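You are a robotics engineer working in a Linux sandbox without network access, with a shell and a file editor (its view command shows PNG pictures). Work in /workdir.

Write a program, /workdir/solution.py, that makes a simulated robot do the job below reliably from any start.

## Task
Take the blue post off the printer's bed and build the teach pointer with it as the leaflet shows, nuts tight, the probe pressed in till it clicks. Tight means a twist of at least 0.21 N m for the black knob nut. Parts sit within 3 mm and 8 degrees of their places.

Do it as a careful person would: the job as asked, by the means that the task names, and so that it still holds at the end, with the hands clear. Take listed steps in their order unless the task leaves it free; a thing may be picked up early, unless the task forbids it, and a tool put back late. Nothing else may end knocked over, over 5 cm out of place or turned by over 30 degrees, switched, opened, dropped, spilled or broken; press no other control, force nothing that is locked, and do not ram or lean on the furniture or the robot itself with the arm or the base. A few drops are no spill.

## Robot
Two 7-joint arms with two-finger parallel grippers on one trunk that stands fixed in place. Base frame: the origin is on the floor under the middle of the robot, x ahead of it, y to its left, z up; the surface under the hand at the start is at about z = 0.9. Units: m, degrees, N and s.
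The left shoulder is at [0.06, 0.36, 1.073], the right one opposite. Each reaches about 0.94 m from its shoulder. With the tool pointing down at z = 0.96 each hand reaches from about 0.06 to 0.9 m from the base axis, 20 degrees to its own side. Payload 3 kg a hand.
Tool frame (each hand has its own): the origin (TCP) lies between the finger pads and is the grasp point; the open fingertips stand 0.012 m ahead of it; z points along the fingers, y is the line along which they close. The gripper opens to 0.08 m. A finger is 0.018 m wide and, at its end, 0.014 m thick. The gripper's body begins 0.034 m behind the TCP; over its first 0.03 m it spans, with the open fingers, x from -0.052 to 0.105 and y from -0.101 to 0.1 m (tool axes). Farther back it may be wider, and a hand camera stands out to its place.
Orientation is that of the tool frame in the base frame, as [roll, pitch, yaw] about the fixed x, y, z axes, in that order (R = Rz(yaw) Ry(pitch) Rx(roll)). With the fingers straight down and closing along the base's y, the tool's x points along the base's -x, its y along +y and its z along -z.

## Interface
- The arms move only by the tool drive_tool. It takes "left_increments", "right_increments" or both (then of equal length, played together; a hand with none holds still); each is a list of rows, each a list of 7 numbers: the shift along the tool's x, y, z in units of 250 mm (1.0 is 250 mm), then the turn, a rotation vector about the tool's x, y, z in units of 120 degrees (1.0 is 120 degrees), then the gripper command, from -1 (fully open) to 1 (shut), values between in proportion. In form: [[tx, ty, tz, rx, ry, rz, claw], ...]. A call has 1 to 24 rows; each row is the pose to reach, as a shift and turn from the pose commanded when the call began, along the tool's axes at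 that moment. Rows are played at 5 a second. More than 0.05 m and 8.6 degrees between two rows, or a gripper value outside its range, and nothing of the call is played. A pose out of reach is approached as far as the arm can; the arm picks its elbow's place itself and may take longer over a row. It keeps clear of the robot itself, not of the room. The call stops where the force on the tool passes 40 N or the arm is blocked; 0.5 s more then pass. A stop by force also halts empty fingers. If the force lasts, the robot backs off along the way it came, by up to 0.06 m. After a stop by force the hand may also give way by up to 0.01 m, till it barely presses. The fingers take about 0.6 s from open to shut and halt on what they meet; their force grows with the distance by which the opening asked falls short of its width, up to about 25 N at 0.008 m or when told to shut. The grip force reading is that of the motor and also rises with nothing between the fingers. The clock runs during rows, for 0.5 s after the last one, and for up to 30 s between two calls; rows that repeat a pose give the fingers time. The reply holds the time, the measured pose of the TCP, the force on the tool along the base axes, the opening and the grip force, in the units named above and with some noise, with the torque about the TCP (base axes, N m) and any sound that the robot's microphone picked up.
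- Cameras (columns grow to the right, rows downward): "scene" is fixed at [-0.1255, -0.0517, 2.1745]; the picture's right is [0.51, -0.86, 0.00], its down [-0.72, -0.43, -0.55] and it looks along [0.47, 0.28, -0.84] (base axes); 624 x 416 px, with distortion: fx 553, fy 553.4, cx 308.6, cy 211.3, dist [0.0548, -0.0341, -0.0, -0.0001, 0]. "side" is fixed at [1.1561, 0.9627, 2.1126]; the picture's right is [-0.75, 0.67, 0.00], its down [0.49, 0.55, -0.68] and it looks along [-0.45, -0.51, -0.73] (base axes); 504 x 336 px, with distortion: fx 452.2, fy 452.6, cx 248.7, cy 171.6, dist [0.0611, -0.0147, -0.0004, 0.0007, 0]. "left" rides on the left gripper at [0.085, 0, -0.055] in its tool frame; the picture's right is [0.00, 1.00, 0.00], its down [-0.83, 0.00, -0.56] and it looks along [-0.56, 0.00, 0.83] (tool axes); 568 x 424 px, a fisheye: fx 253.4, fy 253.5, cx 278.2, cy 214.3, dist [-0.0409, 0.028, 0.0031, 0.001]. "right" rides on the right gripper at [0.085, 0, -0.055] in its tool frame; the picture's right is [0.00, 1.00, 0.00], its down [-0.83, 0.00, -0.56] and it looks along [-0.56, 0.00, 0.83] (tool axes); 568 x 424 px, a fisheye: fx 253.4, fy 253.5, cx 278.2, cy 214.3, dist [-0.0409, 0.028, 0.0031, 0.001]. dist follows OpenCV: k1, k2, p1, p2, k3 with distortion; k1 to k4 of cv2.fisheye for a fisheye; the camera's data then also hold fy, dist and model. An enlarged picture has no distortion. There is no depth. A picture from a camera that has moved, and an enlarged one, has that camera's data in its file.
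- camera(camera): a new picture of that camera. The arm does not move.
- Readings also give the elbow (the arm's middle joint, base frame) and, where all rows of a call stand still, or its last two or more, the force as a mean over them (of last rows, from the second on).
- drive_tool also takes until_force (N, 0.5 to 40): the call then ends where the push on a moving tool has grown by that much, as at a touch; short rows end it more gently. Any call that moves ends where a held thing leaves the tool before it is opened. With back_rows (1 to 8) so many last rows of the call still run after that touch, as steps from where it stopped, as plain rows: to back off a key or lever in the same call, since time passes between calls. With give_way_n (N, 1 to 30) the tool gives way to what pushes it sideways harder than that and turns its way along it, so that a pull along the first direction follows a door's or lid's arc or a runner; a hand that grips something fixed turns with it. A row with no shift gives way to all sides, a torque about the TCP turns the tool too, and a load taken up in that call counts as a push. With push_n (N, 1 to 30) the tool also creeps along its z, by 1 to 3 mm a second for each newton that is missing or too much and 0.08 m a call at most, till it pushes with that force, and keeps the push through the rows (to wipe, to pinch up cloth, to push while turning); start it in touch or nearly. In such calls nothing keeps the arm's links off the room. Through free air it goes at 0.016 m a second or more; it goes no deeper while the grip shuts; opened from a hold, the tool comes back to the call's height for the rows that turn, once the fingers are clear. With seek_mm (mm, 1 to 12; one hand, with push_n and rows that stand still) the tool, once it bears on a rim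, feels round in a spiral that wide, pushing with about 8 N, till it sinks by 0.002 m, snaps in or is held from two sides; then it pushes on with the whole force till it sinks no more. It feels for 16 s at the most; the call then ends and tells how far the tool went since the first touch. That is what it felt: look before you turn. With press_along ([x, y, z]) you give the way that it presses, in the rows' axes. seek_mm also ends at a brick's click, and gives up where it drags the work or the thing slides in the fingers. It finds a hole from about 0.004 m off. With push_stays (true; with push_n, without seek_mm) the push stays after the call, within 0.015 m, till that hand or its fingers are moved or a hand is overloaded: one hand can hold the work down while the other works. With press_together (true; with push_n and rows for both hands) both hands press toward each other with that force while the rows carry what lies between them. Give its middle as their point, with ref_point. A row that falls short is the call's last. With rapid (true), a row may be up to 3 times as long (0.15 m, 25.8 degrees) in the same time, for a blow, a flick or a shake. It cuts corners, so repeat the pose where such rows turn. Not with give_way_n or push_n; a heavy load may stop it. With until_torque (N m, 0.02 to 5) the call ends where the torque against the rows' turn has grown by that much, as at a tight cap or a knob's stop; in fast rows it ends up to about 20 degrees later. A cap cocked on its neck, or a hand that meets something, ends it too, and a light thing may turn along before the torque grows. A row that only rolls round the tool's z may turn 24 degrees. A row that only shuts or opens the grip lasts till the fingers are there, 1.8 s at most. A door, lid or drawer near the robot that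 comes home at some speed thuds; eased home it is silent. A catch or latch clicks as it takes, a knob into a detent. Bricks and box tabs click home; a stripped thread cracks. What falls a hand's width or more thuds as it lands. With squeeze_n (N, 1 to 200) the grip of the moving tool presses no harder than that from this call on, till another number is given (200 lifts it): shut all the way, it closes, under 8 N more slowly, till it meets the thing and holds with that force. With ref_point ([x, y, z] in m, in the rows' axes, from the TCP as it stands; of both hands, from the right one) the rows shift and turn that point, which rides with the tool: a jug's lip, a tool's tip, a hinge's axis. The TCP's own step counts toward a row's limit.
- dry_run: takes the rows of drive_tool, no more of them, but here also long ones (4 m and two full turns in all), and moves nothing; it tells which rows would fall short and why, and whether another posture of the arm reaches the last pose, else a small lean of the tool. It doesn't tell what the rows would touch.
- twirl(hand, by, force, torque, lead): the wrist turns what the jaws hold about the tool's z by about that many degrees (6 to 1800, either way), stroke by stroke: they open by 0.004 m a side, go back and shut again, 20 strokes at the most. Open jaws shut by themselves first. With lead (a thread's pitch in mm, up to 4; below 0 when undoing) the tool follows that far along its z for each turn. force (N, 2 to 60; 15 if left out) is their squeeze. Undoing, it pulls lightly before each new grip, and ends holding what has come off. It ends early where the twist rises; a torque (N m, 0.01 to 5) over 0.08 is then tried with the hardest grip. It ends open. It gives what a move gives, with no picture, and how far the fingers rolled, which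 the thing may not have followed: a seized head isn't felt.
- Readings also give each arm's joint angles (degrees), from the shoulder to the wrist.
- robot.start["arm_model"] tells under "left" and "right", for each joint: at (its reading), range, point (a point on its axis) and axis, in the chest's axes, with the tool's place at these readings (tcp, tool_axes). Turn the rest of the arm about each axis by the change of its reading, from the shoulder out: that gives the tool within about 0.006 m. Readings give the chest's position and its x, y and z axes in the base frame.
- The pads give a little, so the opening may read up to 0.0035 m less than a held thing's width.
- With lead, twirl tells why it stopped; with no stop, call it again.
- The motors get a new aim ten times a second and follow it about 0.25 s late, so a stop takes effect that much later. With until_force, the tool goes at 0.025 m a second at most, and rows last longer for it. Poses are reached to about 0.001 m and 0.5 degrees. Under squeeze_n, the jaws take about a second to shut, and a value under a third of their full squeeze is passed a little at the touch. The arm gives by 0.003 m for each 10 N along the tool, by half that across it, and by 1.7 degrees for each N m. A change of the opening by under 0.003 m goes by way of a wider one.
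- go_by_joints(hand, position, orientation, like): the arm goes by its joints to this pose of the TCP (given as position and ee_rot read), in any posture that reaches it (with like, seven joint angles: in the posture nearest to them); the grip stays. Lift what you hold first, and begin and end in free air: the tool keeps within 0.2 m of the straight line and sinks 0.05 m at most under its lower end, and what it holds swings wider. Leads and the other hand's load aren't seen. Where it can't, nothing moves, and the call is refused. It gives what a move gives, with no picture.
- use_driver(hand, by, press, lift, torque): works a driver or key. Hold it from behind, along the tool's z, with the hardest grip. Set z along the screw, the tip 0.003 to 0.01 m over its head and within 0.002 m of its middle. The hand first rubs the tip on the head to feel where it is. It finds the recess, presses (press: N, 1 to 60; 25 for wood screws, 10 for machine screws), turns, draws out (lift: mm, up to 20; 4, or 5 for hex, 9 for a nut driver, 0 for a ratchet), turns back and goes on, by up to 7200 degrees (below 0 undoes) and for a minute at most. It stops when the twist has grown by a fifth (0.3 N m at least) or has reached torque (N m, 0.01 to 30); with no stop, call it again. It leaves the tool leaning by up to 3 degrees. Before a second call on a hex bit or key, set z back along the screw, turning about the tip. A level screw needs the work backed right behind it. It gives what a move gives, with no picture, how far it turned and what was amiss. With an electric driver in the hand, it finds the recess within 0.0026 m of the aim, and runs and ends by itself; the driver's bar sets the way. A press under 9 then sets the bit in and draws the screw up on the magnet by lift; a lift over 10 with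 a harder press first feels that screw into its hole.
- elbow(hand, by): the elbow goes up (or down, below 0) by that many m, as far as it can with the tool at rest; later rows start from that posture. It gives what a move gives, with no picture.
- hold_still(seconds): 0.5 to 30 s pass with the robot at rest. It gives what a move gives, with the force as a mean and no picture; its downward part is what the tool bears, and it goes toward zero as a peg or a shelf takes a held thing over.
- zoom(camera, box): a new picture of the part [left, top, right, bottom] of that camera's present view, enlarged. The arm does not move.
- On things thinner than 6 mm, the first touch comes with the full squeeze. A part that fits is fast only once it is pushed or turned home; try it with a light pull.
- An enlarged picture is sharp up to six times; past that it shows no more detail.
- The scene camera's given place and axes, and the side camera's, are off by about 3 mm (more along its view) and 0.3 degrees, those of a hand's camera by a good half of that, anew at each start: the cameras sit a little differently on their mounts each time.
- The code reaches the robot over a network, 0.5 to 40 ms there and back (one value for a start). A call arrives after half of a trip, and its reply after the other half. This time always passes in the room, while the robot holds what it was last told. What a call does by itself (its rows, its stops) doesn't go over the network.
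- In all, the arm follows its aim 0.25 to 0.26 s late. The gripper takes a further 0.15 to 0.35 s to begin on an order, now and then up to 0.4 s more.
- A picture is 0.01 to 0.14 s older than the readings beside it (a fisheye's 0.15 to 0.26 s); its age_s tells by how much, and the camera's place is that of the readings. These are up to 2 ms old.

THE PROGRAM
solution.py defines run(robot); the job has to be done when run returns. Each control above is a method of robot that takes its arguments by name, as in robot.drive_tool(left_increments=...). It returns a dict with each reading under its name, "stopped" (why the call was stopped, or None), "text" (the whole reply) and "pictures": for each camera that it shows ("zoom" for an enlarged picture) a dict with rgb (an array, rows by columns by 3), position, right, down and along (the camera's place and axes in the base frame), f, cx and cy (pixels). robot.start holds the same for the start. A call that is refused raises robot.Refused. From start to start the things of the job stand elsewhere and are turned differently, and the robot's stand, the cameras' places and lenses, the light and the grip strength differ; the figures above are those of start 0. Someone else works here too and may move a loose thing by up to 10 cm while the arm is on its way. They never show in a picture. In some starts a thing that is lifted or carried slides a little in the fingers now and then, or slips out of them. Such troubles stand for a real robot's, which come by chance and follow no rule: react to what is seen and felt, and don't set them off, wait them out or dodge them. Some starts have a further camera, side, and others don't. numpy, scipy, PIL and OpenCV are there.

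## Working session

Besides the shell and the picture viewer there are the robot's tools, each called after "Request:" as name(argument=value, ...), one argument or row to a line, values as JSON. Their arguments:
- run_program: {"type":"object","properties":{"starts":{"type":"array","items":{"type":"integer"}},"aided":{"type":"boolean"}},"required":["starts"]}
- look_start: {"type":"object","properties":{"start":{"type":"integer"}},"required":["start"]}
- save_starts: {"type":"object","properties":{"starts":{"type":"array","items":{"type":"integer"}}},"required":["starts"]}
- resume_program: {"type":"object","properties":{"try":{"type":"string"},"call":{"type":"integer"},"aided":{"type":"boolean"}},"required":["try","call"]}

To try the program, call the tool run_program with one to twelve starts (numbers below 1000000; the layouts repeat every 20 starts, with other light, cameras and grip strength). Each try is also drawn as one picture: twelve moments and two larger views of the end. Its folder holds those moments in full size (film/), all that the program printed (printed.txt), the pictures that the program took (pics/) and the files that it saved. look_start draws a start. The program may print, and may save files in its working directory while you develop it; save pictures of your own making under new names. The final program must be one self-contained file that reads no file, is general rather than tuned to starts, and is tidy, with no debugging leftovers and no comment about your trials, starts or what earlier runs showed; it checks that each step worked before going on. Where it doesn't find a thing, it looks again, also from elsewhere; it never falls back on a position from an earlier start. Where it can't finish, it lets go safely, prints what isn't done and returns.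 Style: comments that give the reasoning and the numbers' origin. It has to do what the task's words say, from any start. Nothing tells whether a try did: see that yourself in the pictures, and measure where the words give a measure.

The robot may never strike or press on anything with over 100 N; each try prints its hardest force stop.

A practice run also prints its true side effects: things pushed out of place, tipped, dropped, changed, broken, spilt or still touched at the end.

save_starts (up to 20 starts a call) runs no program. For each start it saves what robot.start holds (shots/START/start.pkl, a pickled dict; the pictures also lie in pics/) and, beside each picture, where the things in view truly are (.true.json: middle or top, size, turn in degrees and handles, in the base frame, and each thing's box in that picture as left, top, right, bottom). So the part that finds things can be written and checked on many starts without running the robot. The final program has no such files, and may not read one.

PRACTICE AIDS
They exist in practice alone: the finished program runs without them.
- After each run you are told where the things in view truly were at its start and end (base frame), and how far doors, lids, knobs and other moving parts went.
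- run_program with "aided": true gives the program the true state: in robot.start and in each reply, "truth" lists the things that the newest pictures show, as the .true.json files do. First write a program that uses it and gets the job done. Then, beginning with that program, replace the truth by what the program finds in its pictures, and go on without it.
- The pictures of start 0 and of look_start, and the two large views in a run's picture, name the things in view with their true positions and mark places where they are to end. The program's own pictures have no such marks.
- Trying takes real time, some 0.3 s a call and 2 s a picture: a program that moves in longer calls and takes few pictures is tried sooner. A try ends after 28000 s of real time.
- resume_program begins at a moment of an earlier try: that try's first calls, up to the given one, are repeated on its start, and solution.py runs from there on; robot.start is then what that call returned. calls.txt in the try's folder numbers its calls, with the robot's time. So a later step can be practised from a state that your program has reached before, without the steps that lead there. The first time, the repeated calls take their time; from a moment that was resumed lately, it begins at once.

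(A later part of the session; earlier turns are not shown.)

```bash
cd /workdir; cat src/30_vision.py src/35_kin.py src/40_arm.py
```

```text
# ---------------------------------------------------------------- the hand, as boxes in the tool frame

WIDEST = 80 * MM
BULK = np.array([
    [(-21, -102, -100), (21, 102, -34)], [(-52, -22, -92), (-21, 22, -52)],      # the body and its cable box
    [(70, -20, -88), (106, 20, -48)], [(21, -8, -104), (75, 8, -68)],            # the camera and its stalk
    [(-45, -30, -290), (45, 30, -100)], [(-30, -45, -290), (30, 45, -100)],      # the wrist
    [(10, 10, -150), (66, 66, -115)]]) * MM


def finger_boxes(opening):
    """Low and high corners of the fingers, which get thicker toward the body."""
    w = opening / 2 / MM
    finger = [[(-9.5, w, -9), (9.5, w + 14.5, 12)], [(-10.5, w + 3, -22), (10.5, w + 22, -9)],
              [(-12, w + 3, -34), (12, w + 28, -22)]]
    mirrored = [[(low[0], -high[1], low[2]), (high[0], -low[1], high[2])] for low, high in finger]
    return np.array(finger + mirrored) * MM


def hand_hides(points, eye, opening):
    """Which points the fingers or the gripper's body hide from the eye (all in the tool frame)."""
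    return np.any([np.less(*crossing(box, points, eye)) for box in [*finger_boxes(opening), BULK[0]]], 0)


# Where the dark pads meet the light fingers when these are wide open: a mark to calibrate a hand's camera on.
SEAMS = Solid(Lines(*[[(9, side * 49.9, -4), (9, side * 49.9, 8)] for side in (1, -1)],
                    *[[(8, side * 48.4, -5.7), (-8, side * 48.4, -5.7)] for side in (1, -1)], spacing=0.5 * MM))


# ---------------------------------------------------------------- pictures

WEAK_EDGE = 2.0                     # grey levels a pixel; the grain of a smoothed picture stays below it


def to_pixels(picture, points):
    """Pixels of points given along the camera's right, down and viewing axes."""
    flat = points[..., :2]
    if picture.get('model') == 'fisheye':
        theta = np.arctan2(np.linalg.norm(flat, axis=-1), points[..., 2])
        bent = theta * np.polyval([*picture['dist'][3::-1], 1], theta ** 2)
        flat = unit(flat) * bent[..., None]
    else:
        flat = flat / np.maximum(points[..., 2:], 1e-4)
    return flat * [picture['f'], picture.get('fy', picture['f'])] + [picture['cx'], picture['cy']]


def sample(image, uv):
    """The image's values at any array of pixels."""
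    flat = np.asarray(uv, np.float32).reshape(-1, 2)
    padded = np.zeros(((len(flat) // 1024 + 1) * 1024, 2), np.float32)
    padded[:len(flat)] = flat
    values = cv2.remap(image, padded.reshape(-1, 1024, 2), None, cv2.INTER_LINEAR, borderMode=cv2.BORDER_REPLICATE)
    return values.reshape(len(padded), -1)[:len(flat)].reshape(*uv.shape[:-1], image.shape[2])


class View:
    """A hand camera's picture. Its place is the tool's reading times the arm's (calibrated) mount."""

    def __init__(self, picture, arm):
        self.picture, self.arm = picture, arm
        self.tool, self.opening = arm.pose, arm.opening
        self.rgb = np.ascontiguousarray(picture['rgb'])
        self.size = np.array(self.rgb.shape[1::-1])
        # The square root evens out the contrast of dark and bright things.
        self.image = cv2.GaussianBlur(16 * np.sqrt(self.rgb.astype(np.float32)), (0, 0), 1.0)
        self.hsv = cv2.cvtColor((self.image / 16) ** 2 / 255, cv2.COLOR_RGB2HSV)
        self.blur, self.responses = None, None

    @property
    def eye(self):
        return self.tool(self.arm.mount.p)

    def project(self, points, mount=None):
        return to_pixels(self.picture, (self.tool * (mount or self.arm.mount)).inv()(points))

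    def pixels_per_metre(self, point):
        return self.picture['f'] / np.linalg.norm(point - self.eye)

    def shows(self, points, others=()):
        """Which points are in the picture and neither behind the hand nor behind the others (solid, pose)."""
        in_tool = self.tool.inv()(points)
        uv = self.project(points)
        # The fisheye's picture is a disc that ends some 63 degrees off its axis.
        shown = (unit(self.arm.mount.inv()(in_tool))[:, 2] > 0.47) & ((uv > 4) & (uv < self.size - 5)).all(1)
        shown &= ~hand_hides(in_tool, self.arm.mount.p, self.opening)
        for solid, pose in others:
            shown[shown] = ~solid.hides(pose.inv()(points[shown]), pose.inv()(self.eye))
        return shown

    def stands_out(self, point):
        """How much each pixel differs in brightness (0 to 1) from the 9 cm round it, at the distance of point."""
        grey = (255 * self.hsv[..., 2]).astype(np.uint8)
        around = cv2.medianBlur(grey, min(int(0.09 * self.pixels_per_metre(point)), 200) | 1)
        return np.minimum(2.5 * np.abs(np.log((grey + 5.0) / (around + 5.0))), 1)

    def covered(self, things, margin=0.0):
        """Which pixels the things (solid, pose) cover, with that much margin round them."""
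        mask = np.zeros(self.size[::-1], bool)
        for solid, pose in things:
            uv = np.round(self.project(pose(solid.skin))).astype(int)
            u, v = uv[((uv >= 0) & (uv < self.size)).all(1)].T
            if len(u):
                dots = np.ones(mask.shape, np.uint8)
                dots[v, u] = 0
                # Grown till the gaps in the skin close, then shrunk back.
                scale = self.pixels_per_metre(pose(solid.middle))
                grown = cv2.distanceTransform(dots, cv2.DIST_L2, 5) < (SKIN_SPACING + margin) * scale
                mask |= cv2.distanceTransform(np.uint8(grown), cv2.DIST_L2, 5) > SKIN_SPACING * scale
        return mask

    def outline(self, solid, pose, others=()):
        """The solid's visible edge points (own frame), their pixels and their normals in the picture."""
        points, directions = solid.edges(pose.inv()(self.eye))
        if solid is not SEAMS:
            shown = self.shows(pose(points), [(solid, pose), *others])
            points, directions = points[shown], directions[shown]
        uv = self.project(pose(points))
        along = unit(self.project(pose(points + 0.1 * MM * directions)) - uv)
        return points, uv, along[:, ::-1] * [-1, 1]

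    def nearest_edges(self, uv, normals, reach):
        """How far along each normal (pixels, within reach) the likeliest edge lies, and its strength."""
        steps = np.arange(-np.ceil(reach) - 1, np.ceil(reach) + 1.01, 0.5)
        along = normals[:, ::-1] * [-1, 1]
        lines = uv[:, None] + steps[:, None] * normals[:, None]
        profile = sum(sample(self.image, lines + k * along[:, None]) for k in (-2, 0, 2)) / 3
        slope = np.linalg.norm(profile[:, 2:] - profile[:, :-2], axis=2)
        before, here, after, steps = slope[:, :-2], slope[:, 1:-1], slope[:, 2:], steps[2:-2]
        merit = np.where((here > before) & (here >= after), np.sqrt(here) * np.exp(-0.5 * (steps / (0.6 * reach)) ** 2), 0)
        best = np.arange(len(uv)), merit.argmax(1)
        bend = np.minimum(before[best] - 2 * here[best] + after[best], -1e-6)
        offsets = steps[best[1]] + np.clip(0.25 * (before[best] - after[best]) / bend, -0.25, 0.25)
        # An edge that runs across the model's is another thing's.
        found = uv + offsets[:, None] * normals
        dn, dt = (np.linalg.norm(sample(self.image, found + d) - sample(self.image, found - d), axis=1) for d in (normals, along))
        return offsets, np.where((merit[best] > 0) & (dt < 0.45 * dn), here[best], 0)

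    def response(self, blur):
        """For 12 edge directions: how clearly such an edge passes each pixel (0 to 1), blurred by that much."""
        blur = max(1, int(round(blur)))
        if self.blur is None or not 0.75 < blur / self.blur < 1.35:
            gx, gy = (cv2.Sobel(self.image, cv2.CV_32F, dx, 1 - dx, scale=0.125) for dx in (1, 0))
            xx, yy, xy = (gx * gx).sum(2), (gy * gy).sum(2), (gx * gy).sum(2)
            strength = np.hypot(xx - yy, 2 * xy)
            strength /= strength + WEAK_EDGE ** 2
            direction = 0.5 * np.arctan2(2 * xy, xx - yy)
            disc = cv2.getStructuringElement(cv2.MORPH_ELLIPSE, (blur | 1, blur | 1))
            self.blur, self.responses = blur, np.array([
                cv2.GaussianBlur(cv2.dilate(strength * np.abs(np.cos(direction - k * np.pi / 12)) ** 16, disc), (0, 0), blur / 2)
                for k in range(12)], np.float32)
            self.responses[:, [0, -1]] = self.responses[:, :, [0, -1]] = 0
        return self.responses


# ---------------------------------------------------------------- fitting a solid to pictures

def spread(x=0.0, y=0.0, z=0.0, about_x=0.0, about_y=0.0, about_z=0.0):
    """How unsure a pose is along three axes (mm) and about them (degrees)."""
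    return np.r_[np.array([x, y, z]) * MM, np.radians([about_x, about_y, about_z])]


def sweep(views, solid, starts, reach, step, others, directions):
    """Slide each start pose in the directions, within reach, to where most edges show. Gives (score, pose), best first."""
    line = np.arange(-round(reach / step), round(reach / step) + 1) * step
    shifts = lattice(*[line] * len(directions)) @ directions
    results = []
    for start in starts:
        total, count = np.zeros(len(shifts)), 0
        for view in views:
            points, _, normals = view.outline(solid, start, others)
            every = len(points) // 160 + 1
            uv = np.clip(np.round(view.project(start(points[::every]) + shifts[:, None])), 0, view.size - 1).astype(int)
            bins = np.round(np.arctan2(normals[::every, 1], normals[::every, 0]) * 12 / np.pi).astype(int) % 12
            response = view.response(step * view.pixels_per_metre(start.p))
            total += every * response[bins, uv[..., 1], uv[..., 0]].sum(1)
            count += len(points)
        results.append((total.max() / max(count, 40), start.shifted(shifts[total.argmax()])))
    return sorted(results, key=lambda result: -result[0])


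def fit(views, solid, pose, unsure, reach=2 * MM, others=(), axes=np.eye(3), mount_unsure=spread()):
    """Pull the solid's edges onto those in the pictures. Gives the share of edges that match, and the pose.

    unsure counts along the axes, through the solid's middle. With mount_unsure, the mount of the camera
    that took the pictures is corrected along with the pose.
    """
    frame = Pose(pose(solid.middle), axes)
    in_frame, mounts = frame.inv() * pose, [view.arm.mount for view in views]
    unsure = np.r_[unsure, mount_unsure]
    free = np.flatnonzero(unsure)
    change = np.zeros(12)
    for reach in np.r_[np.geomspace(reach, 0.5 * MM, 6), 0.4 * MM, 0.4 * MM]:
        trials = change + np.eye(12)[free] * 1e-6
        slopes, gaps, trust, matched = [], [], [], []
        for view, mount in zip(views, mounts):
            points, uv, normals = view.outline(solid, pose, others)
            if len(points) < 8:
                continue
            scale = view.pixels_per_metre(frame.p)
            offsets, strength = view.nearest_edges(uv, normals, max(2.0, reach * scale))
            moved = np.array([view.project(frame.nudged(t[:6])(in_frame(points)), mount.nudged(t[6:])) for t in trials])
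            slopes.append(((moved - uv) * normals).sum(2).T / 1e-6 / scale)
            gaps.append(offsets / scale)
            trust.append(np.where(strength > WEAK_EDGE / 2, strength / (strength + WEAK_EDGE), 0))
            matched.append((strength > WEAK_EDGE / 2) & (np.abs(offsets) < max(1.0, 0.3 * MM * scale)))
        if not gaps:
            return 0.0, pose
        slopes, gaps, trust = np.vstack(slopes), np.concatenate(gaps), np.concatenate(trust)
        step = np.zeros(len(free))
        for _ in range(8):
            # Neighbouring edge points err together, so each counts as no better than 1 mm.
            weighted = slopes.T * trust / (1 + ((gaps - slopes @ step) / (reach / 3)) ** 2) / MM ** 2
            step = np.linalg.solve(weighted @ slopes + np.diag(unsure[free] ** -2.0),
                                   weighted @ gaps - change[free] / unsure[free] ** 2)
        change[free] += step
        pose = frame.nudged(change[:6]) * in_frame
        for view, mount in zip(views, mounts):
            view.arm.mount = mount.nudged(change[6:])
    return float(np.concatenate(matched).mean()), pose


def best_fit(views, solid, starts, reach, step, unsure, others=(), axes=np.eye(3), tries=2):
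    """Sweep along the most unsure axes, then fit the most promising starts. Gives the best (share, pose)."""
    swept = sweep(views, solid, starts, reach, step, others, axes.T[unsure[:3] == unsure[:3].max()])
    return max((fit(views, solid, pose, unsure, 1.2 * step, others, axes) for _, pose in swept[:tries]),
               key=lambda found: found[0])


# ---------------------------------------------------------------- an arm's joints

LINK_RADIUS = 0.065


class Chain:
    """The seven joints as robot.start describes them. Works on many postures at once (radians)."""

    # Kept from the ends of each joint's range; more where the elbow stretches or the wrist folds back.
    MARGINS = np.radians([(5, 5, 5, 16, 5, 5, 5), (-5, -5, -5, -5, -5, -44, -5)])
    SEEDS = np.radians([(0, 0, swivel, 110, twist, 70, 0) for swivel, twist in [(0, 0), (0, 70), (0, -70), (40, 0), (-40, 0)]])

    def __init__(self, start, side):
        model = start['arm_model'][side]
        chest = Pose(start['chest position'], np.array(start['chest axes']).T)
        self.zero = np.radians(model['at'])
        self.low, self.high = np.radians(model['range']).T + self.MARGINS
        self.points, self.axes = chest(model['point']), unit(np.array(model['axis']) @ chest.R.T)
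        self.hand = np.sign(self.axes[0, 2])            # the arms mirror each other: -1 on the left
        self.tool = chest * Pose(model['tcp'], Rotation.from_matrix(np.array(model['tool_axes']).T).as_matrix())

    def forward(self, q):
        """For postures q (n x 7): each joint's point and axis, and the tool's place and axes."""
        R, shift = np.tile(np.eye(3), (len(q), 1, 1)), np.zeros((len(q), 3))
        points, axes = [], []
        for point, axis, angle in zip(self.points, self.axes, (q - self.zero).T):
            points.append(R @ point + shift)
            axes.append(R @ axis)
            cross = np.cross(np.eye(3), axis)
            R = R @ (np.eye(3) + np.multiply.outer(np.sin(angle), cross) + np.multiply.outer(1 - np.cos(angle), cross @ cross))
            shift = points[-1] - R @ point
        return np.stack(points, 1), np.stack(axes, 1), R @ self.tool.p + shift, R @ self.tool.R

    def solve(self, q, tools, rounds=10, swivel=None):
        """Postures near q for the tool poses, and which of them get there. The spare freedom leans toward swivel."""
        p, R = np.array([tool.p for tool in tools]), np.array([tool.R for tool in tools])
        q = np.broadcast_to(q, (len(p), 7))
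        for i in range(rounds):
            points, axes, tcp, frame = self.forward(q)
            error = np.c_[p - tcp, 0.3 * Rotation.from_matrix(R @ frame.transpose(0, 2, 1)).as_rotvec()]
            J = np.concatenate([np.cross(axes, tcp[:, None] - points), 0.3 * axes], 2).transpose(0, 2, 1)
            pull = np.zeros_like(q)
            if swivel is not None and i < rounds - 5:
                pull[:, 2] = 0.6 * (swivel - q[:, 2])
            damped = J @ J.transpose(0, 2, 1) + 1e-4 * np.eye(6)
            step = pull + (J.transpose(0, 2, 1) @ np.linalg.solve(damped, error[..., None] - J @ pull[..., None]))[..., 0]
            q = np.clip(q + step / np.maximum(1, np.abs(step).max(1, keepdims=True) / 0.4), self.low, self.high)
        return q, np.linalg.norm(error, axis=1) < 1.5 * MM

    def postures(self, tools):
        """For each tool pose in turn, one posture from each seed, and which of them get there."""
        q = np.tile(self.SEEDS, (len(tools), 1))
        tools = [tool for tool in tools for _ in self.SEEDS]
        swivel = q[:, 2].copy()
        bearing = np.radians([heading(tool.backed(0.2).p - self.points[0]) for tool in tools])
        q[:, 0] = np.clip(self.hand * bearing - swivel, self.low[0], self.high[0])
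        # The last joint takes up the turn about its own axis beforehand, within its range.
        _, axes, _, frame = self.forward(q)
        left = Rotation.from_matrix(np.array([tool.R for tool in tools]) @ frame.transpose(0, 2, 1)).as_quat()
        middle = (self.low[6] + self.high[6]) / 2
        q[:, 6] = middle + wrap(2 * np.arctan2((left[:, :3] * axes[:, 6]).sum(1), left[:, 3]) - middle, 2 * np.pi)
        return self.solve(q, tools, 18, swivel)

    def strain(self, q):
        """A cost for postures: 1 for each joint at its margin, fading out 35 degrees from it, and a little for twists."""
        slack = np.minimum(q - self.low, self.high - q) / np.radians(35)
        return (np.maximum(1 - slack, 0) ** 2).sum(1) + 0.15 * (q[:, [2, 4]] ** 2).sum(1)

    def link_middles(self, q):
        """Middles of balls of LINK_RADIUS that cover the elbow, the wrist, and the forearm, which curves inward."""
        points, axes, _, _ = self.forward(q)
        ahead, inward = self.hand * axes[:, 4], self.hand * axes[:, 5]
        forearm = [(0.36, 0), (0.29, 0), (0.22, 0.01), (0.15, 0.055), (0.07, 0.07), (0, 0.07), (0, 0)]
        return np.stack([points[:, 3] + 0.05 * axes[:, 3], points[:, 3] - 0.05 * axes[:, 3],
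                         *[points[:, 4] - back * ahead + aside * inward for back, aside in forearm]], 1)


# ---------------------------------------------------------------- an arm

FINGERS_DOWN = np.diag([-1.0, 1.0, -1.0])


def tool_pose(p, yaw=0.0, lean=0.0):
    """Fingers down, the camera looking toward yaw; lean swings the fingertips that way too."""
    return Pose(p, turn('z', yaw) @ turn('y', -lean) @ FINGERS_DOWN)


def line(start, end, pace, spin=7.5):
    """Poses from after start to end, at most pace and spin (degrees) apart."""
    step = start.step_to(end)
    count = int(max(np.linalg.norm(step[:3]) / pace, np.degrees(np.linalg.norm(step[3:])) / spin)) + 1
    return [start.nudged(step * (k + 1) / count) for k in range(count)]


class Arm:
    """One arm with its hand and camera. load is the part in the fingers, held its pose in the tool frame, width the grip's."""

    def __init__(self, robot, side):
        self.robot, self.side, self.reply = robot, side, robot.start
        self.chain = Chain(robot.start, side)
        self.lens = robot.start['pictures'][side]
        axes = np.c_[self.lens['right'], self.lens['down'], self.lens['along']]
        self.mount = self.pose.inv() * Pose(self.lens['position'], Rotation.from_matrix(axes).as_matrix())
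        self.aim, self.claw = self.pose, -1.0
        self.load = self.held = self.width = None
        self.mishaps = []           # the poses that it was working from when something went wrong

    def bad_luck(self, tool):
        """A cost that makes the next try differ from those that failed."""
        steps = [tool.step_to(mishap) for mishap in self.mishaps]
        return sum(np.linalg.norm(step[:3]) < 30 * MM and np.linalg.norm(step[3:]) < np.radians(25) for step in steps)

    def reading(self, name):
        return self.reply[f'{self.side}_{name}']

    @property
    def pose(self):
        return Pose(self.reading('position'), Rotation.from_euler('xyz', self.reading('ee_rot'), degrees=True).as_matrix())

    @property
    def opening(self):
        return self.reading('gripper_width')

    @property
    def force(self):
        return np.array(self.reading('wrist_force'))

    @property
    def joints(self):
        return np.radians(self.reading('joint angles'))

    def call(self, control, aim=None, **arguments):
        """Run one of the robot's controls that is to end at aim. Raises Trouble where the load is lost on the way."""
        try:
            self.reply = control(**arguments)
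        except self.robot.Refused as refusal:
            raise Trouble(f'the {self.side} arm refused: {refusal}') from None
        self.aim = self.pose if 'is now the measured one' in self.reply['text'] else aim or self.aim
        if self.load and ('left the tool' in (self.reply['stopped'] or '') or self.opening < 0.4 * self.width):
            part, self.load, self.aim = self.load, None, self.pose
            raise Trouble(f'the {part.name} slipped out of the fingers')
        return self.reply['stopped']

    def play(self, poses, **options):
        """Run through the poses. Gives why the arm stopped early, if it did.

        Rows count from the commanded pose, which is not among the readings, so aim keeps track of it.
        """
        for i in range(0, len(poses), 24):
            first, batch = self.aim, poses[i:i + 24]
            rows = [np.r_[step[:3] / 0.25, np.degrees(step[3:]) / 120, self.claw].tolist() for step in map(first.step_to, batch)]
            if self.call(self.robot.drive_tool, batch[-1], **{f'{self.side}_increments': rows}, **options):
                if self.aim is batch[-1]:
                    # The command then lies on the way, as far along as the tool got.
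                    way = [pose for a, b in zip([first, *batch], batch) for pose in line(a, b, 0.2 * MM, 0.2)]
                    self.aim = min([first, *way], key=lambda pose: np.linalg.norm(pose.step_to(self.pose) * [1, 1, 1, 0.1, 0.1, 0.1]))
                break
        return self.reply['stopped']

    def confirm_arrival(self, target):
        step = self.pose.step_to(target)
        if self.reply['stopped'] or np.linalg.norm(step[:3]) > 6 * MM or np.degrees(np.linalg.norm(step[3:])) > 2.5:
            self.aim = self.pose
            raise Trouble(f'the {self.side} arm did not get to {np.round(target.p, 3)}: {self.reply["stopped"]}')

    def move(self, *targets, pace=20 * MM):
        """Straight through free air."""
        self.play([pose for a, b in zip([self.aim, *targets], targets) for pose in line(a, b, pace)] + [targets[-1]])
        self.confirm_arrival(targets[-1])

    def feel(self, target, force, pace=4 * MM):
        """Straight and slowly, till the push grows by force. Gives whether it did."""
        return bool(self.play(line(self.aim, target, pace, 3.0), until_force=force))

    def swing_to(self, target, posture):
        """By the joints, into the posture."""
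        with warnings.catch_warnings():
            warnings.simplefilter('ignore')         # of a level tool's many Euler angles, any will do
            angles = Rotation.from_matrix(target.R).as_euler('xyz', degrees=True)
        self.call(self.robot.go_by_joints, target, hand=self.side, position=target.p.tolist(),
                  orientation=angles.tolist(), like=np.degrees(posture).tolist())
        self.confirm_arrival(target)

    def set_opening(self, width):
        self.claw = float(np.clip(1 - 2 * width / WIDEST, -1, 1))
        self.play([self.aim] * 2)

    def settle(self):
        """Let the arm come to rest, and the camera's picture (up to 0.26 s old) catch up."""
        self.call(self.robot.hold_still, seconds=0.5)

    def look(self):
        return View(self.robot.camera(camera=self.side)['pictures'][self.side], self)

    def zoom(self, points, margin=8 * MM):
        """An enlarged picture that frames the points."""
        seen = (self.pose * self.mount).inv()(np.atleast_2d(points))
        uv = to_pixels(self.lens, seen)
        size = np.array(self.lens['rgb'].shape[1::-1])
        half = np.ptp(uv, axis=0).max() / 2 + margin * self.lens['f'] / np.linalg.norm(seen, axis=1).min()
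        half = np.clip(half, size[0] / 12, 0.45 * size[1])     # sharp up to six times
        middle = np.clip((uv.min(0) + uv.max(0)) / 2, half, size - 1 - half)
        box = [int(v) for v in np.r_[middle - half, middle + half]]
        return View(self.robot.zoom(camera=self.side, box=box)['pictures']['zoom'], self)

    def viewpoint(self, target, distance, yaw, elevation, off_middle=12):
        """The tool pose from which the camera sees target at that distance, heading and angle below level.

        The camera looks 56 degrees below level with the fingers straight down. The target is put off the
        picture's middle (degrees), away from the fingers.
        """
        R = tool_pose((0, 0, 0), yaw, 56 + off_middle - elevation).R
        sight = turn('z', yaw) @ turn('y', elevation) @ [1, 0, 0]
        return Pose(target - distance * sight - R @ self.mount.p, R)
```

```bash
cd /workdir; cat src/50_room.py src/55_crew.py src/60_plan.py
```

```text
# ---------------------------------------------------------------- the parts, and ways to hold them

Grip = namedtuple('Grip', 'cost tool width')        # tool: the tool's pose in the part's frame

PAD = np.array([(-9, -40, -6), (9, 40, 12)]) * MM   # what lies between the pads
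FINGER_PLAY = 9 * MM                # the fingers come and go this much wider than the part
APPROACH = 45 * MM                  # from this far back the camera sees the part past the fingers
FAR = 25 * MM                       # more room than this is no better
LEANS = (0, 10, -10, 20, -20, 33, -33, 45, -45, 57, -57, 68, -68, 90, -90, 123, -123, 135, -135, 147, -147, 180)


def box_gap(points, boxes):
    """From the boxes to the nearest of the points (3 x n), counted along their axes, up to FAR."""
    low, high = boxes.astype(points.dtype).transpose(1, 0, 2)[..., None]
    points = points.compress(((points > low.min(0) - FAR) & (points < high.max(0) + FAR)).all(0), axis=1)
    return float(np.maximum(low - points, points - high).max(1).min(initial=FAR))


def grips_across(solid, width, band, heights, yaw=0):
    """Grips across a round band (width, and from and to which height, in mm) of a solid, at any lean.

    The pads touch the band along a line. The longer it is, the better the part is kept from tipping.
    """
    touched = np.outer(np.arange(*band, 0.5) + 0.25, UP) * MM
    hand = np.concatenate([finger_boxes(width * MM + FINGER_PLAY), BULK])
    offsets = [(0, back) for back in (2.5, 5, 7.5, 10.5, 13)] + [(aside, back) for aside in (5, -5) for back in (4, 8)]
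    grips = []
    for (rank, height), (aside, back), lean in itertools.product(enumerate(heights), offsets, LEANS):
        tool = tool_pose(height * MM * UP, yaw, lean) * Pose(np.array([aside, 0, -back]) * MM)
        on_pad = tool.inv()(touched)
        length = 0.5 * ((on_pad > PAD[0]) & (on_pad < PAD[1])).all(1).sum()
        if length >= 6 and box_gap(tool.inv()(solid.skin).T, hand) > 3 * MM:
            grips.append(Grip(6 / length + 0.04 * back + 0.1 * abs(aside) + 0.15 * rank, tool, width * MM))
    return grips


class Part:
    """A part of the kit.

    seats: where it belongs in the stand's frame (mm). base: the part that guides it there (None: the stand).
    entry: how far it slides on that (mm). period: the turn after which it looks the same (15 stands for round).
    rests: the tilts at which it can lie still. colour: its hue in degrees, or for a grey one its range of brightness.
    """

    def __init__(self, name, solid, colour, grips, seats, base, entry, period=15, rests=(0, 90, 180)):
        self.name, self.solid, self.colour, self.base = name, solid, colour, base
        self.grips = sorted(grips, key=lambda grip: grip.cost)
        self.seats, self.entry, self.period, self.rests = np.array(seats) * MM, entry * MM, period, rests
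        self.pose, self.doubtful = None, True                               # doubtful: to be looked at before anything else
        self.spins = [0] if solid is YOKE else range(0, period, 15)         # all others can be gripped all round

    def alike(self, pose, spins=(0,)):
        """The pose spun by each of the spins, and all poses in which the part looks the same as in those."""
        return [pose.spun(spin + again) for spin in spins for again in range(0, 360, self.period)]

    def coloured(self, hsv):
        """Which pixels could be the part's. The margins allow for a camera's colour cast."""
        hue, saturation, value = np.moveaxis(hsv, -1, 0)
        if isinstance(self.colour, tuple):
            return (saturation < 0.3) & (value >= self.colour[0]) & (value <= self.colour[1])
        return (np.abs(wrap(hue - self.colour)) < 11) & (saturation > 0.35)

    def resting(self, at, yaw, tilt):
        """Its pose on the floor, with its middle over the point at."""
        R = turn('z', yaw) @ turn('y', tilt)
        return Pose(at - np.r_[(R @ self.solid.middle)[:2], (self.solid.skin @ R[2]).min()], R)


def kit():
    """The parts in the leaflet's order."""
    adapter = Part('pin adapter', ADAPTER, 22, grips_across(ADAPTER, 60, (0, 11.5), (6, 9)), [(0, 0, 26)], None, 6, period=360)
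    post = Part('blue post', POST, 197, grips_across(POST, 32, (52, 134), (115, 96, 68)),
                [(0, 0, 38)], adapter, 9.5, period=120, rests=(0, 98))
    # The yoke goes down over the whole post, so for that it is held by one end, the hand leaning away.
    by_the_end = [Grip(1.5 + 0.03 * lean, tool_pose(np.array([0, 66, 5]) * MM, -90, lean).backed(2 * MM), 27 * MM) for lean in (8, 12, 17)]
    yoke = Part('yoke', YOKE, 48, grips_across(YOKE, 59, (0, 10), (5,), 90) + by_the_end,
                [(0, 0, 68)], None, 108, period=180, rests=(0,))
    nut_grips = grips_across(NUT, 28, (8.3, 18.6), (13.5, 16.5))
    nuts = [Part('knob nut', NUT, (0, 0.47), nut_grips, [(0, -STUD_Y, 78), (0, STUD_Y, 78)], None, 6.8,
                 rests=(0, 50, 90, 180)) for _ in range(2)]
    collar = Part('collar', COLLAR, (0.25, 1), grips_across(COLLAR, 46.5, (12, 51), (32, 42, 48)),
                  [(0, 0, 78)], post, 98, rests=(0, 96, 180))
    cap = Part('cap', CAP, 132, grips_across(CAP, 41.5, (1, 22.5), (12, 17)), [(0, 0, 152)], post, 24)
    probe = Part('probe', PROBE, (0.1, 0.7), grips_across(PROBE, 13, (10.5, 35.6), (24, 30, 16)),
                 [(0, 0, 181)], cap, 10.3, rests=(0, 90))
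    guard = Part('guard', GUARD, 4, grips_across(GUARD, 20, (0, 44.7), (24, 36, 12)), [(0, 0, 191)], probe, 42.5)
    return [adapter, post, yoke, *nuts, collar, cap, probe, guard]


# ---------------------------------------------------------------- the bench, and room to move over it

class Bench:
    """What is known of where things are. A part that is held, or lost, has no pose."""

    def __init__(self, arms):
        self.tray = self.stand = self.leaflet = self.bed = None
        self.parts = kit()
        # The arms' own columns, which get wider at the shoulder, stand close to the table's edge.
        self.columns = np.vstack([arm.chain.points[0] + at_height(ring(0.09 if z < -0.07 else 0.13, 60), z)
                                  for arm in arms for z in spaced(-0.18, 0.08, 12 * MM)])

    def things(self, *without):
        """The tray and what is on and round it, as (solid, pose)."""
        return [(TRAY, self.tray), (TRAY_FITTINGS, self.tray), (STAND, self.stand),
                *[(part.solid, part.pose) for part in self.parts if part.pose and part not in without]]

    def skin(self, *without):
        return np.vstack([self.columns, self.leaflet(LEAFLET_SKIN), self.bed(PRINTER_SKIN),
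                          *[pose(solid.skin) for solid, pose in self.things(*without)]])

    def seats(self, part):
        """Where the part belongs. The two nuts are alike, so each may take the stud that the other has left free."""
        others = [other.pose.p for other in self.parts if other.solid is part.solid and other is not part and other.pose]
        seats = [self.stand * Pose(seat) for seat in part.seats]
        return [seat for seat in seats if all(np.linalg.norm(seat.p - other) > 15 * MM for other in others)]

    def seat_of(self, part):
        """The seat that the part is on, if any. The task allows 3 mm and 8 degrees; a nut counts once it is on its thread."""
        for seat in self.seats(part) if part.pose else ():
            off = seat.inv() * part.pose
            higher = off.p[2] - np.clip(off.p[2], 0, part.entry * (part.solid is NUT))
            turned = abs(wrap(off.yaw, part.period)) if part.period > 15 else 0
            if np.linalg.norm([*off.p[:2], higher]) < 2.6 * MM and max(off.tilt, turned) < 6:
                return seat
        return None

    def in_the_open(self, points, eye):
        """Which points are not in or behind the printer, or the leaflet with its pictures of the parts."""
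        blocks = [(self.bed, block) for block in PRINTER_BLOCKS] + [(self.leaflet, bounds(LEAFLET_SKIN))]
        return ~np.any([np.less(*crossing(block, pose.inv()(points), pose.inv()(eye))) for pose, block in blocks], 0)

    def on_tray(self, points):
        return (np.abs(self.tray.inv()(points)[..., :2]) < np.array(TRAY_INSIDE) * MM).all(-1)

    def floor(self, points):
        """The height of the tray's floor or the table under the points."""
        return TABLE + TRAY_FLOOR * MM * self.on_tray(points)

    def clutter(self, points):
        """The height up to which there may be things unknown: flat tools round the tray, cups farther to the side."""
        aside = np.abs(self.tray.inv()(points)[..., 1]) > 0.47
        return TABLE + np.where(self.on_tray(points), TRAY_FLOOR + 3, np.where(aside, 120, 24)) * MM


Way = namedtuple('Way', 'cost arm stops posture')   # stops: (tool pose, opening), joined by straight lines

# The least gaps, to things and to the floor: at a grip, for a look, and in a swing (over any small part).
ROOM_TO_GRIP = np.array([1.5, 0.8]) * MM
ROOM_TO_LOOK = np.array([20, 50]) * MM
ROOM_TO_SWING = np.array([15, 58]) * MM


class Space:
    """What one arm has to keep off, as a cloud of points."""

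    CORNERS = lattice([0, 1], [0, 1], [0, 1]), np.arange(3)

    def __init__(self, bench, arm, *without):
        self.bench, self.arm = bench, arm
        points = bench.skin(*without)
        self.tree = cKDTree(points, balanced_tree=False)
        self.points = np.ascontiguousarray(points[points[:, 2].argsort()].T, np.float32)

    def gaps(self, tool, opening, load=()):
        """From the hand, and the box of its load, to the nearest thing and down to the floor."""
        R, p, gaps = tool.R.astype(np.float32), tool.p.astype(np.float32)[:, None], []
        for boxes, floor, doubt in ((np.array([*finger_boxes(opening), *load]), self.bench.floor, 0),
                                    (BULK, self.bench.clutter, 3 * MM)):
            corners = tool(boxes[:, self.CORNERS[0], self.CORNERS[1]].reshape(-1, 3))
            first, last = self.points[2].searchsorted(np.float32(bounds(corners[:, 2]) + [-FAR, FAR]))
            gaps.append([box_gap(R.T @ (self.points[:, first:last] - p), boxes) - doubt, (corners[:, 2] - floor(corners)).min()])
        return np.min(gaps, 0)

    def strain(self, postures, reached):
        """The cost of postures; endless for those that miss their pose or put the forearm into something."""
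        gaps = self.tree.query(self.arm.chain.link_middles(postures), distance_upper_bound=0.12)[0].min(1) - LINK_RADIUS
        return np.where(reached & (gaps > 5 * MM), self.arm.chain.strain(postures) + 10 * MM / np.maximum(gaps, MM), np.inf)

    def crowding(self, stops, least):
        """A cost for how narrow the way through the stops is; endless where it has less room than least."""
        between = [(pose, opening) for (a, _), (b, opening) in zip(stops, stops[1:]) for pose in line(a, b, 15 * MM, 8)[:-1]]
        narrowest = np.full(2, FAR)
        for pose, opening in stops + between:
            gaps = self.gaps(pose, opening)
            if (gaps < least).any():
                return np.inf
            narrowest = np.minimum(narrowest, gaps)
        return float((1 / narrowest - 1 / FAR) @ [4 * MM, 0.6 * MM])

    def easiest(self, options, least=ROOM_TO_GRIP, bound=np.inf):
        """Of the options (cost, stops), the Way that costs least with strain and crowding. None if none is under bound."""
        arm, best = self.arm, None
        options = [(cost + arm.bad_luck(stops[0][0]), stops) for cost, stops in options if cost < bound]
        # The cheap tests come first: the room at the second stop, which is the narrowest, then the posture at the first.
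        options = [(cost, self.crowding(stops[:2][-1:], least), stops) for cost, stops in options]
        options = [option for option in options if option[0] + option[1] < bound]
        if not options:
            return None
        postures, reached = arm.chain.postures([stops[0][0] for _, _, stops in options])
        strains = (self.strain(postures, reached) + 0.05 * np.abs(postures - arm.joints).max(1)).reshape(len(options), -1)
        postures = postures.reshape(len(options), -1, 7)[range(len(options)), strains.argmin(1)]
        ranked = sorted(zip(options, strains.min(1), postures), key=lambda item: item[0][0] + item[0][1] + item[1])
        for (cost, crowding, stops), strain, posture in ranked:
            if cost + crowding + strain >= bound:
                break
            cost += self.crowding(stops, least)
            if cost + strain < bound:
                cost += max(strain, self.strain(*arm.chain.solve(posture, [tool for tool, _ in stops])).max())
                if cost < bound:
                    bound, best = cost, Way(cost, arm, stops, posture)
        return best

    def exits(self, tool, posture, load):
        """Straight ways into open space, first back toward the robot and then up: (cost, poses, posture at the end)."""
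        backs, ups = np.arange(13) * 20 * MM, np.arange(16) * 20 * MM
        tools = [tool.shifted(shift) for shift in lattice(-backs, [0], ups)]
        postures, reached = self.arm.chain.solve(posture, tools)
        gaps = np.array([self.gaps(pose, self.arm.opening, load) for pose in tools])
        # Where the way begins in a narrow place, it only must not get narrower.
        free = (gaps >= np.minimum(gaps[0] - 1.5 * MM, 5 * MM)).all(1) & np.isfinite(self.strain(postures, reached))
        free = np.r_[True, free[1:]].reshape(len(backs), -1)
        free[:, 0] = np.logical_and.accumulate(free[:, 0])
        free = np.logical_and.accumulate(free, 1) & (gaps >= ROOM_TO_SWING).all(1).reshape(free.shape)
        return [(3 * backs[i] + ups[j], [tools[i * len(ups)], tools[i * len(ups) + j]], postures[i * len(ups) + j])
                for i, j in np.argwhere(free) if i % 2 == 0 and j % 2 == 0]

    def can_swing(self, first, last, load):
        """Whether the way by the joints between two postures is clear, and one that go_by_joints takes."""
        postures = np.linspace(first, last, int(np.abs(last - first).max() / np.radians(2)) + 2)
        _, _, p, R = self.arm.chain.forward(postures)
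        off_line = np.linalg.norm(p - np.linspace(p[0], p[-1], len(p)), axis=1).max()
        if off_line > 0.19 or p[:, 2].min() < min(p[0, 2], p[-1, 2]) - 0.04 or np.isinf(self.strain(postures, True)).any():
            return False
        coarse_first = sorted(range(1, len(p) - 1), key=lambda i: -(i & -i))
        return all((self.gaps(Pose(p[i], R[i]), self.arm.opening, load) >= ROOM_TO_SWING).all() for i in coarse_first)

    def route(self, way):
        """To the way's first stop: the poses out of here, those that lead in there, and the posture to swing to between."""
        arm = self.arm
        load = [bounds(arm.held(arm.load.solid.skin))] if arm.load else []
        pairs = itertools.product(self.exits(arm.aim, arm.joints, load), self.exits(way.stops[0][0], way.posture, load))
        for (_, out, first), (_, back_in, last) in sorted(pairs, key=lambda pair: pair[0][0] + pair[1][0])[:1500]:
            if self.can_swing(first, last, load):
                return out, [*back_in[::-1], way.stops[0][0]], last
        raise Trouble(f'the {arm.side} arm has no clear way to {np.round(way.stops[0][0].p, 3)}')


# ---------------------------------------------------------------- both arms together

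class Crew:
    """Gets one arm at a time to where it is needed, while the other waits out of the way."""

    def __init__(self, robot):
        self.arms = [Arm(robot, 'left'), Arm(robot, 'right')]
        self.bench = Bench(self.arms)
        self.working = None         # the way that an arm is on or was on last; None when both are parked

    def waiting_place(self, arm):
        """Beside the work and higher than anything there."""
        return tool_pose((0.3, -0.56 * arm.chain.hand, TABLE + 0.43))

    def travel(self, way):
        """Go to the way's first stop."""
        arm = way.arm
        if self.working and self.working.arm is not arm:
            self.park()
        self.working = way
        out, back_in, posture = Space(self.bench, arm).route(way)
        if np.linalg.norm(out[-1].p - arm.aim.p) > MM:
            arm.move(*out)
        arm.swing_to(back_in[0], posture)
        if np.linalg.norm(back_in[-1].p - back_in[0].p) > MM:
            arm.move(*back_in[1:])
        if not arm.load and abs(arm.opening - way.stops[0][1]) > 1.5 * MM:
            arm.set_opening(way.stops[0][1])

    def park(self):
        if self.working:
            arm = self.working.arm
            place = self.waiting_place(arm)
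            postures, reached = arm.chain.postures([place])
            self.travel(Way(0, arm, [(place, arm.opening)], postures[np.where(reached, arm.chain.strain(postures), np.inf).argmin()]))
            self.working = None

    def easiest(self, options_of, least, arms=None):
        """The easiest way for one of the arms; the one at work is preferred. options_of(space) gives an arm's options."""
        best = None
        for arm in arms or self.arms:
            space, change = Space(self.bench, arm), float(not self.working or self.working.arm is not arm)
            options = [(cost + change, stops) for cost, stops in options_of(space)]
            best = space.easiest(options, least, best.cost if best else np.inf) or best
        return best


# ---------------------------------------------------------------- choosing grips and places

Goal = namedtuple('Goal', 'is_seat places')         # places: (cost, the part's pose, how far above it to begin)

HOVER = 9 * MM                      # a held part waits this far over what it is to go on to
MOST_LEAN = 72                      # degrees; with more, the wrist comes down on the table
STROKES = (100, 70, 45)             # degrees that a nut is turned by at a time, as the post leaves room


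def lean_cost(tool):
    """Fingers pointing down and closing level are best."""
    lean, roll = np.degrees(np.arccos(np.clip(tool.R[2, [2, 1]], -1, 1))) - [180, 90]
    return (lean / 50) ** 2 + (roll / 20) ** 2 if abs(lean) < MOST_LEAN and abs(roll) < 40 else np.inf


def turned_about(centre, degrees, pose):
    """The pose turned about the vertical through centre."""
    return upright(centre, degrees) * pose.shifted(-centre)


def leaving(tool, width):
    """The stops at which the fingers let go and draw back."""
    return [(tool, width + FINGER_PLAY), (tool.backed(APPROACH), width + FINGER_PLAY)]


def best_over(grips, ends, search, enough=40):
    """The cheapest Way that search(grip, bound) finds.

    Grips are tried from the least leaning on, as judged at ends (lists of the part's poses), and only a few
    more once one works.
    """
    leans = [sum(min(lean_cost(pose * grip.tool) for pose in poses) for poses in ends) for grip in grips]
    best, bound = None, np.inf
    for lean, grip in sorted(zip(leans, grips), key=lambda item: item[0] + item[1].cost):
        if lean + grip.cost >= bound or not enough:
            break
        way = search(grip, bound - grip.cost)
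        if way:
            best, bound = way, grip.cost + way.cost - 0.1
        enough -= best is not None
    return best


class Planner:
    def __init__(self, bench, arms):
        self.bench, self.arms = bench, arms

    def seat_goal(self, part):
        # The post's top would meet the hand's body before the collar is down, so that may slide the last bit alone.
        shorts = np.array([0, 13, 19, 25] if part.solid is COLLAR else [0]) * MM
        return Goal(True, [(30 * short, seat.raised(short), part.entry + HOVER - short)
                           for seat in self.bench.seats(part) for short in shorts])

    def ground_plan(self, part):
        """All that takes up room on the tray, seen from above."""
        return cKDTree(np.vstack([pose(solid.skin)[:, :2] for solid, pose in self.bench.things(part) if solid is not TRAY]))

    def rest_goal(self, part, tilt):
        """The freest spots on the tray, for the part to rest at that tilt; away from the parts that are needed sooner."""
        bench = self.bench
        radius = np.hypot(*part.resting(np.zeros(3), 0, tilt)(part.solid.skin).T[:2]).max()
        inside = np.array(TRAY_INSIDE) * MM
        flat = lattice(*[spaced(-half, half, 10 * MM) for half in inside])
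        spots = bench.tray(at_height(flat, TRAY_FLOOR * MM))
        to_things = self.ground_plan(part).query(spots[:, :2])[0] - radius
        to_rim = (inside - np.abs(flat)).min(1) - radius
        sooner = [other.pose.p for other in bench.parts[:bench.parts.index(part)] if other.pose] + [bench.stand.p]
        costs = (np.where((to_things > 8 * MM) & (to_rim > 4 * MM), 0, np.inf)
                 + 2 * np.maximum(1 - to_things / 0.05, 0) ** 2 + np.maximum(1 - to_rim / 0.025, 0) ** 2
                 + 3 * np.maximum(1 - cKDTree(sooner).query(spots)[0] / 0.17, 0))
        places = []
        while np.isfinite(costs.min()) and len(places) < (48 if tilt % 180 else 7):
            cost, spot = costs.min(), spots[costs.argmin()]
            places += [(cost, part.resting(spot, yaw, tilt), 25 * MM) for yaw in range(0, 360 if tilt % 180 else 1, 30)]
            costs[np.linalg.norm(spots - spot, axis=1) < 35 * MM] = np.inf
        return Goal(False, places)

    def perch_goal(self, yoke):
        """Places where the yoke leans on the tray's rim, with an end sticking out for the fingers to get round."""
        over, length = 48 * MM, yoke.solid.box[1, 1]
        slope = np.degrees(np.arcsin((TRAY_RIM - TRAY_FLOOR) * MM / (over + length)))
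        on_rim = Pose(R=turn('x', slope)) * Pose((0, -over, 0))
        ground, places = self.ground_plan(yoke), []
        spaces = [Space(self.bench, arm, yoke) for arm in self.arms]
        for yaw, (along, out) in zip((0, 90, 180, 270), [TRAY_INSIDE, TRAY_INSIDE[::-1]] * 2):
            for x in spaced(40 - along, along - 40, 20):
                pose = self.bench.tray * upright((0, 0, 0), yaw) * Pose(np.array([x, out, TRAY_RIM]) * MM) * on_rim
                room = ground.query(pose(yoke.solid.skin)[:, :2])[0].min()
                if room > 6 * MM:
                    # The grip by the end, which this is all for, has to be possible there.
                    ways = [self.pick_way(space, yoke, [pose], yoke.grips[-1]) for space in spaces]
                    places += [(8 * MM / room + min(way.cost for way in ways if way), pose, 25 * MM)] if any(ways) else []
        return Goal(False, sorted(places, key=lambda place: place[0])[:10])

    def rest_goals(self, part, tilt):
        """Where to put a part that can't go to its seat as it is: each a step nearer that than the next."""
        if part.solid is YOKE:
            yield self.perch_goal(part)
        yield self.rest_goal(part, 0)
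        if tilt > 30 and len(part.rests) > 1:
            yield self.rest_goal(part, min(part.rests, key=lambda rest: abs(rest - 95)))
        if tilt > 130:
            yield self.rest_goal(part, 180)

    def lift(self, part):
        """How far the part has to go straight up to be free of what it stands in or on."""
        own = part.pose(part.solid.skin)
        middle = part.pose(part.solid.middle)[:2]
        radius = np.linalg.norm(own[:, :2] - middle, axis=1).max()
        rest = np.vstack([pose(solid.skin) for solid, pose in self.bench.things(part)])
        top = rest[np.linalg.norm(rest[:, :2] - middle, axis=1) < radius, 2].max(initial=0)
        return max(top - own[:, 2].min() + HOVER, 14 * MM)

    def pick_way(self, space, part, poses, grip, lift=14 * MM, bound=np.inf):
        tools = [pose * grip.tool for pose in poses]
        return space.easiest([(lean_cost(tool), leaving(tool, grip.width)[::-1] + [(tool, grip.width), (tool.raised(lift), grip.width)])
                              for tool in tools], bound=bound)

    def place_way(self, space, part, goal, held, width, spins=(0,), bound=np.inf):
        """The easiest way to put the part, held like that, at one of the goal's places."""
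        options, grip = [], held.inv()
        for cost, place, rise in goal.places:
            for tool in [pose * grip for pose in part.alike(place, spins)]:
                total, stops = cost + lean_cost(tool), [(tool.raised(rise), width), (tool, width)]
                if total >= bound:
                    continue
                if goal.is_seat and part.solid is NUT:
                    ends = [turned_about(place.p, -stroke, tool) for stroke in STROKES[:2]]
                    options += [(total + rank, stops + [(end, width)] + leaving(end, width)) for rank, end in enumerate(ends)]
                else:
                    options.append((total, stops + leaving(tool, width)))
        return space.easiest(options, bound=bound)

    def choose_pick(self, part, goal):
        """The way to grip the part from which it can be put at one of the goal's places, both with the least trouble."""
        spaces, lift = [Space(self.bench, arm, part) for arm in self.arms], self.lift(part)
        # On the seat the part's turn about its axis counts, so pick and place have to agree in it.
        groups = [[spin] for spin in part.spins] if goal.is_seat else [part.spins]
        grips = part.grips[-3:] if goal.is_seat and part.solid is YOKE else part.grips
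        ends = [part.alike(pose, part.spins) for pose in [part.pose] + [place for _, place, _ in goal.places[:1]]]

        def search(grip, bound):
            found = None
            for spins, space in itertools.product(groups, spaces):
                pick = self.pick_way(space, part, part.alike(part.pose, spins), grip, lift, bound)
                place = pick and self.place_way(space, part, goal, grip.tool.inv(), grip.width, spins, bound - pick.cost)
                if place:
                    found = pick._replace(cost=pick.cost + place.cost)
                    bound = found.cost - 0.1
            return found

        return best_over(grips, ends, search) if goal.places else None

    def stroke_way(self, nut, seat):
        """The easiest way to turn a nut that is on its stud, all the way down."""
        spaces, poses = [Space(self.bench, arm, nut) for arm in self.arms], nut.alike(seat)

        def search(grip, bound):
            options = [(lean_cost(tool) + rank, leaving(tool, grip.width)[::-1] + leaving(turned_about(seat.p, -stroke, tool), grip.width))
                       for tool in [pose * grip.tool for pose in poses] for rank, stroke in enumerate(STROKES)]
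            return min(filter(None, [space.easiest(options, bound=bound) for space in spaces]), key=lambda way: way.cost, default=None)

        # The twist that the fingers can give hangs on the grip, so that counts threefold.
        return best_over([grip._replace(cost=3 * grip.cost) for grip in nut.grips], [poses], search)
```

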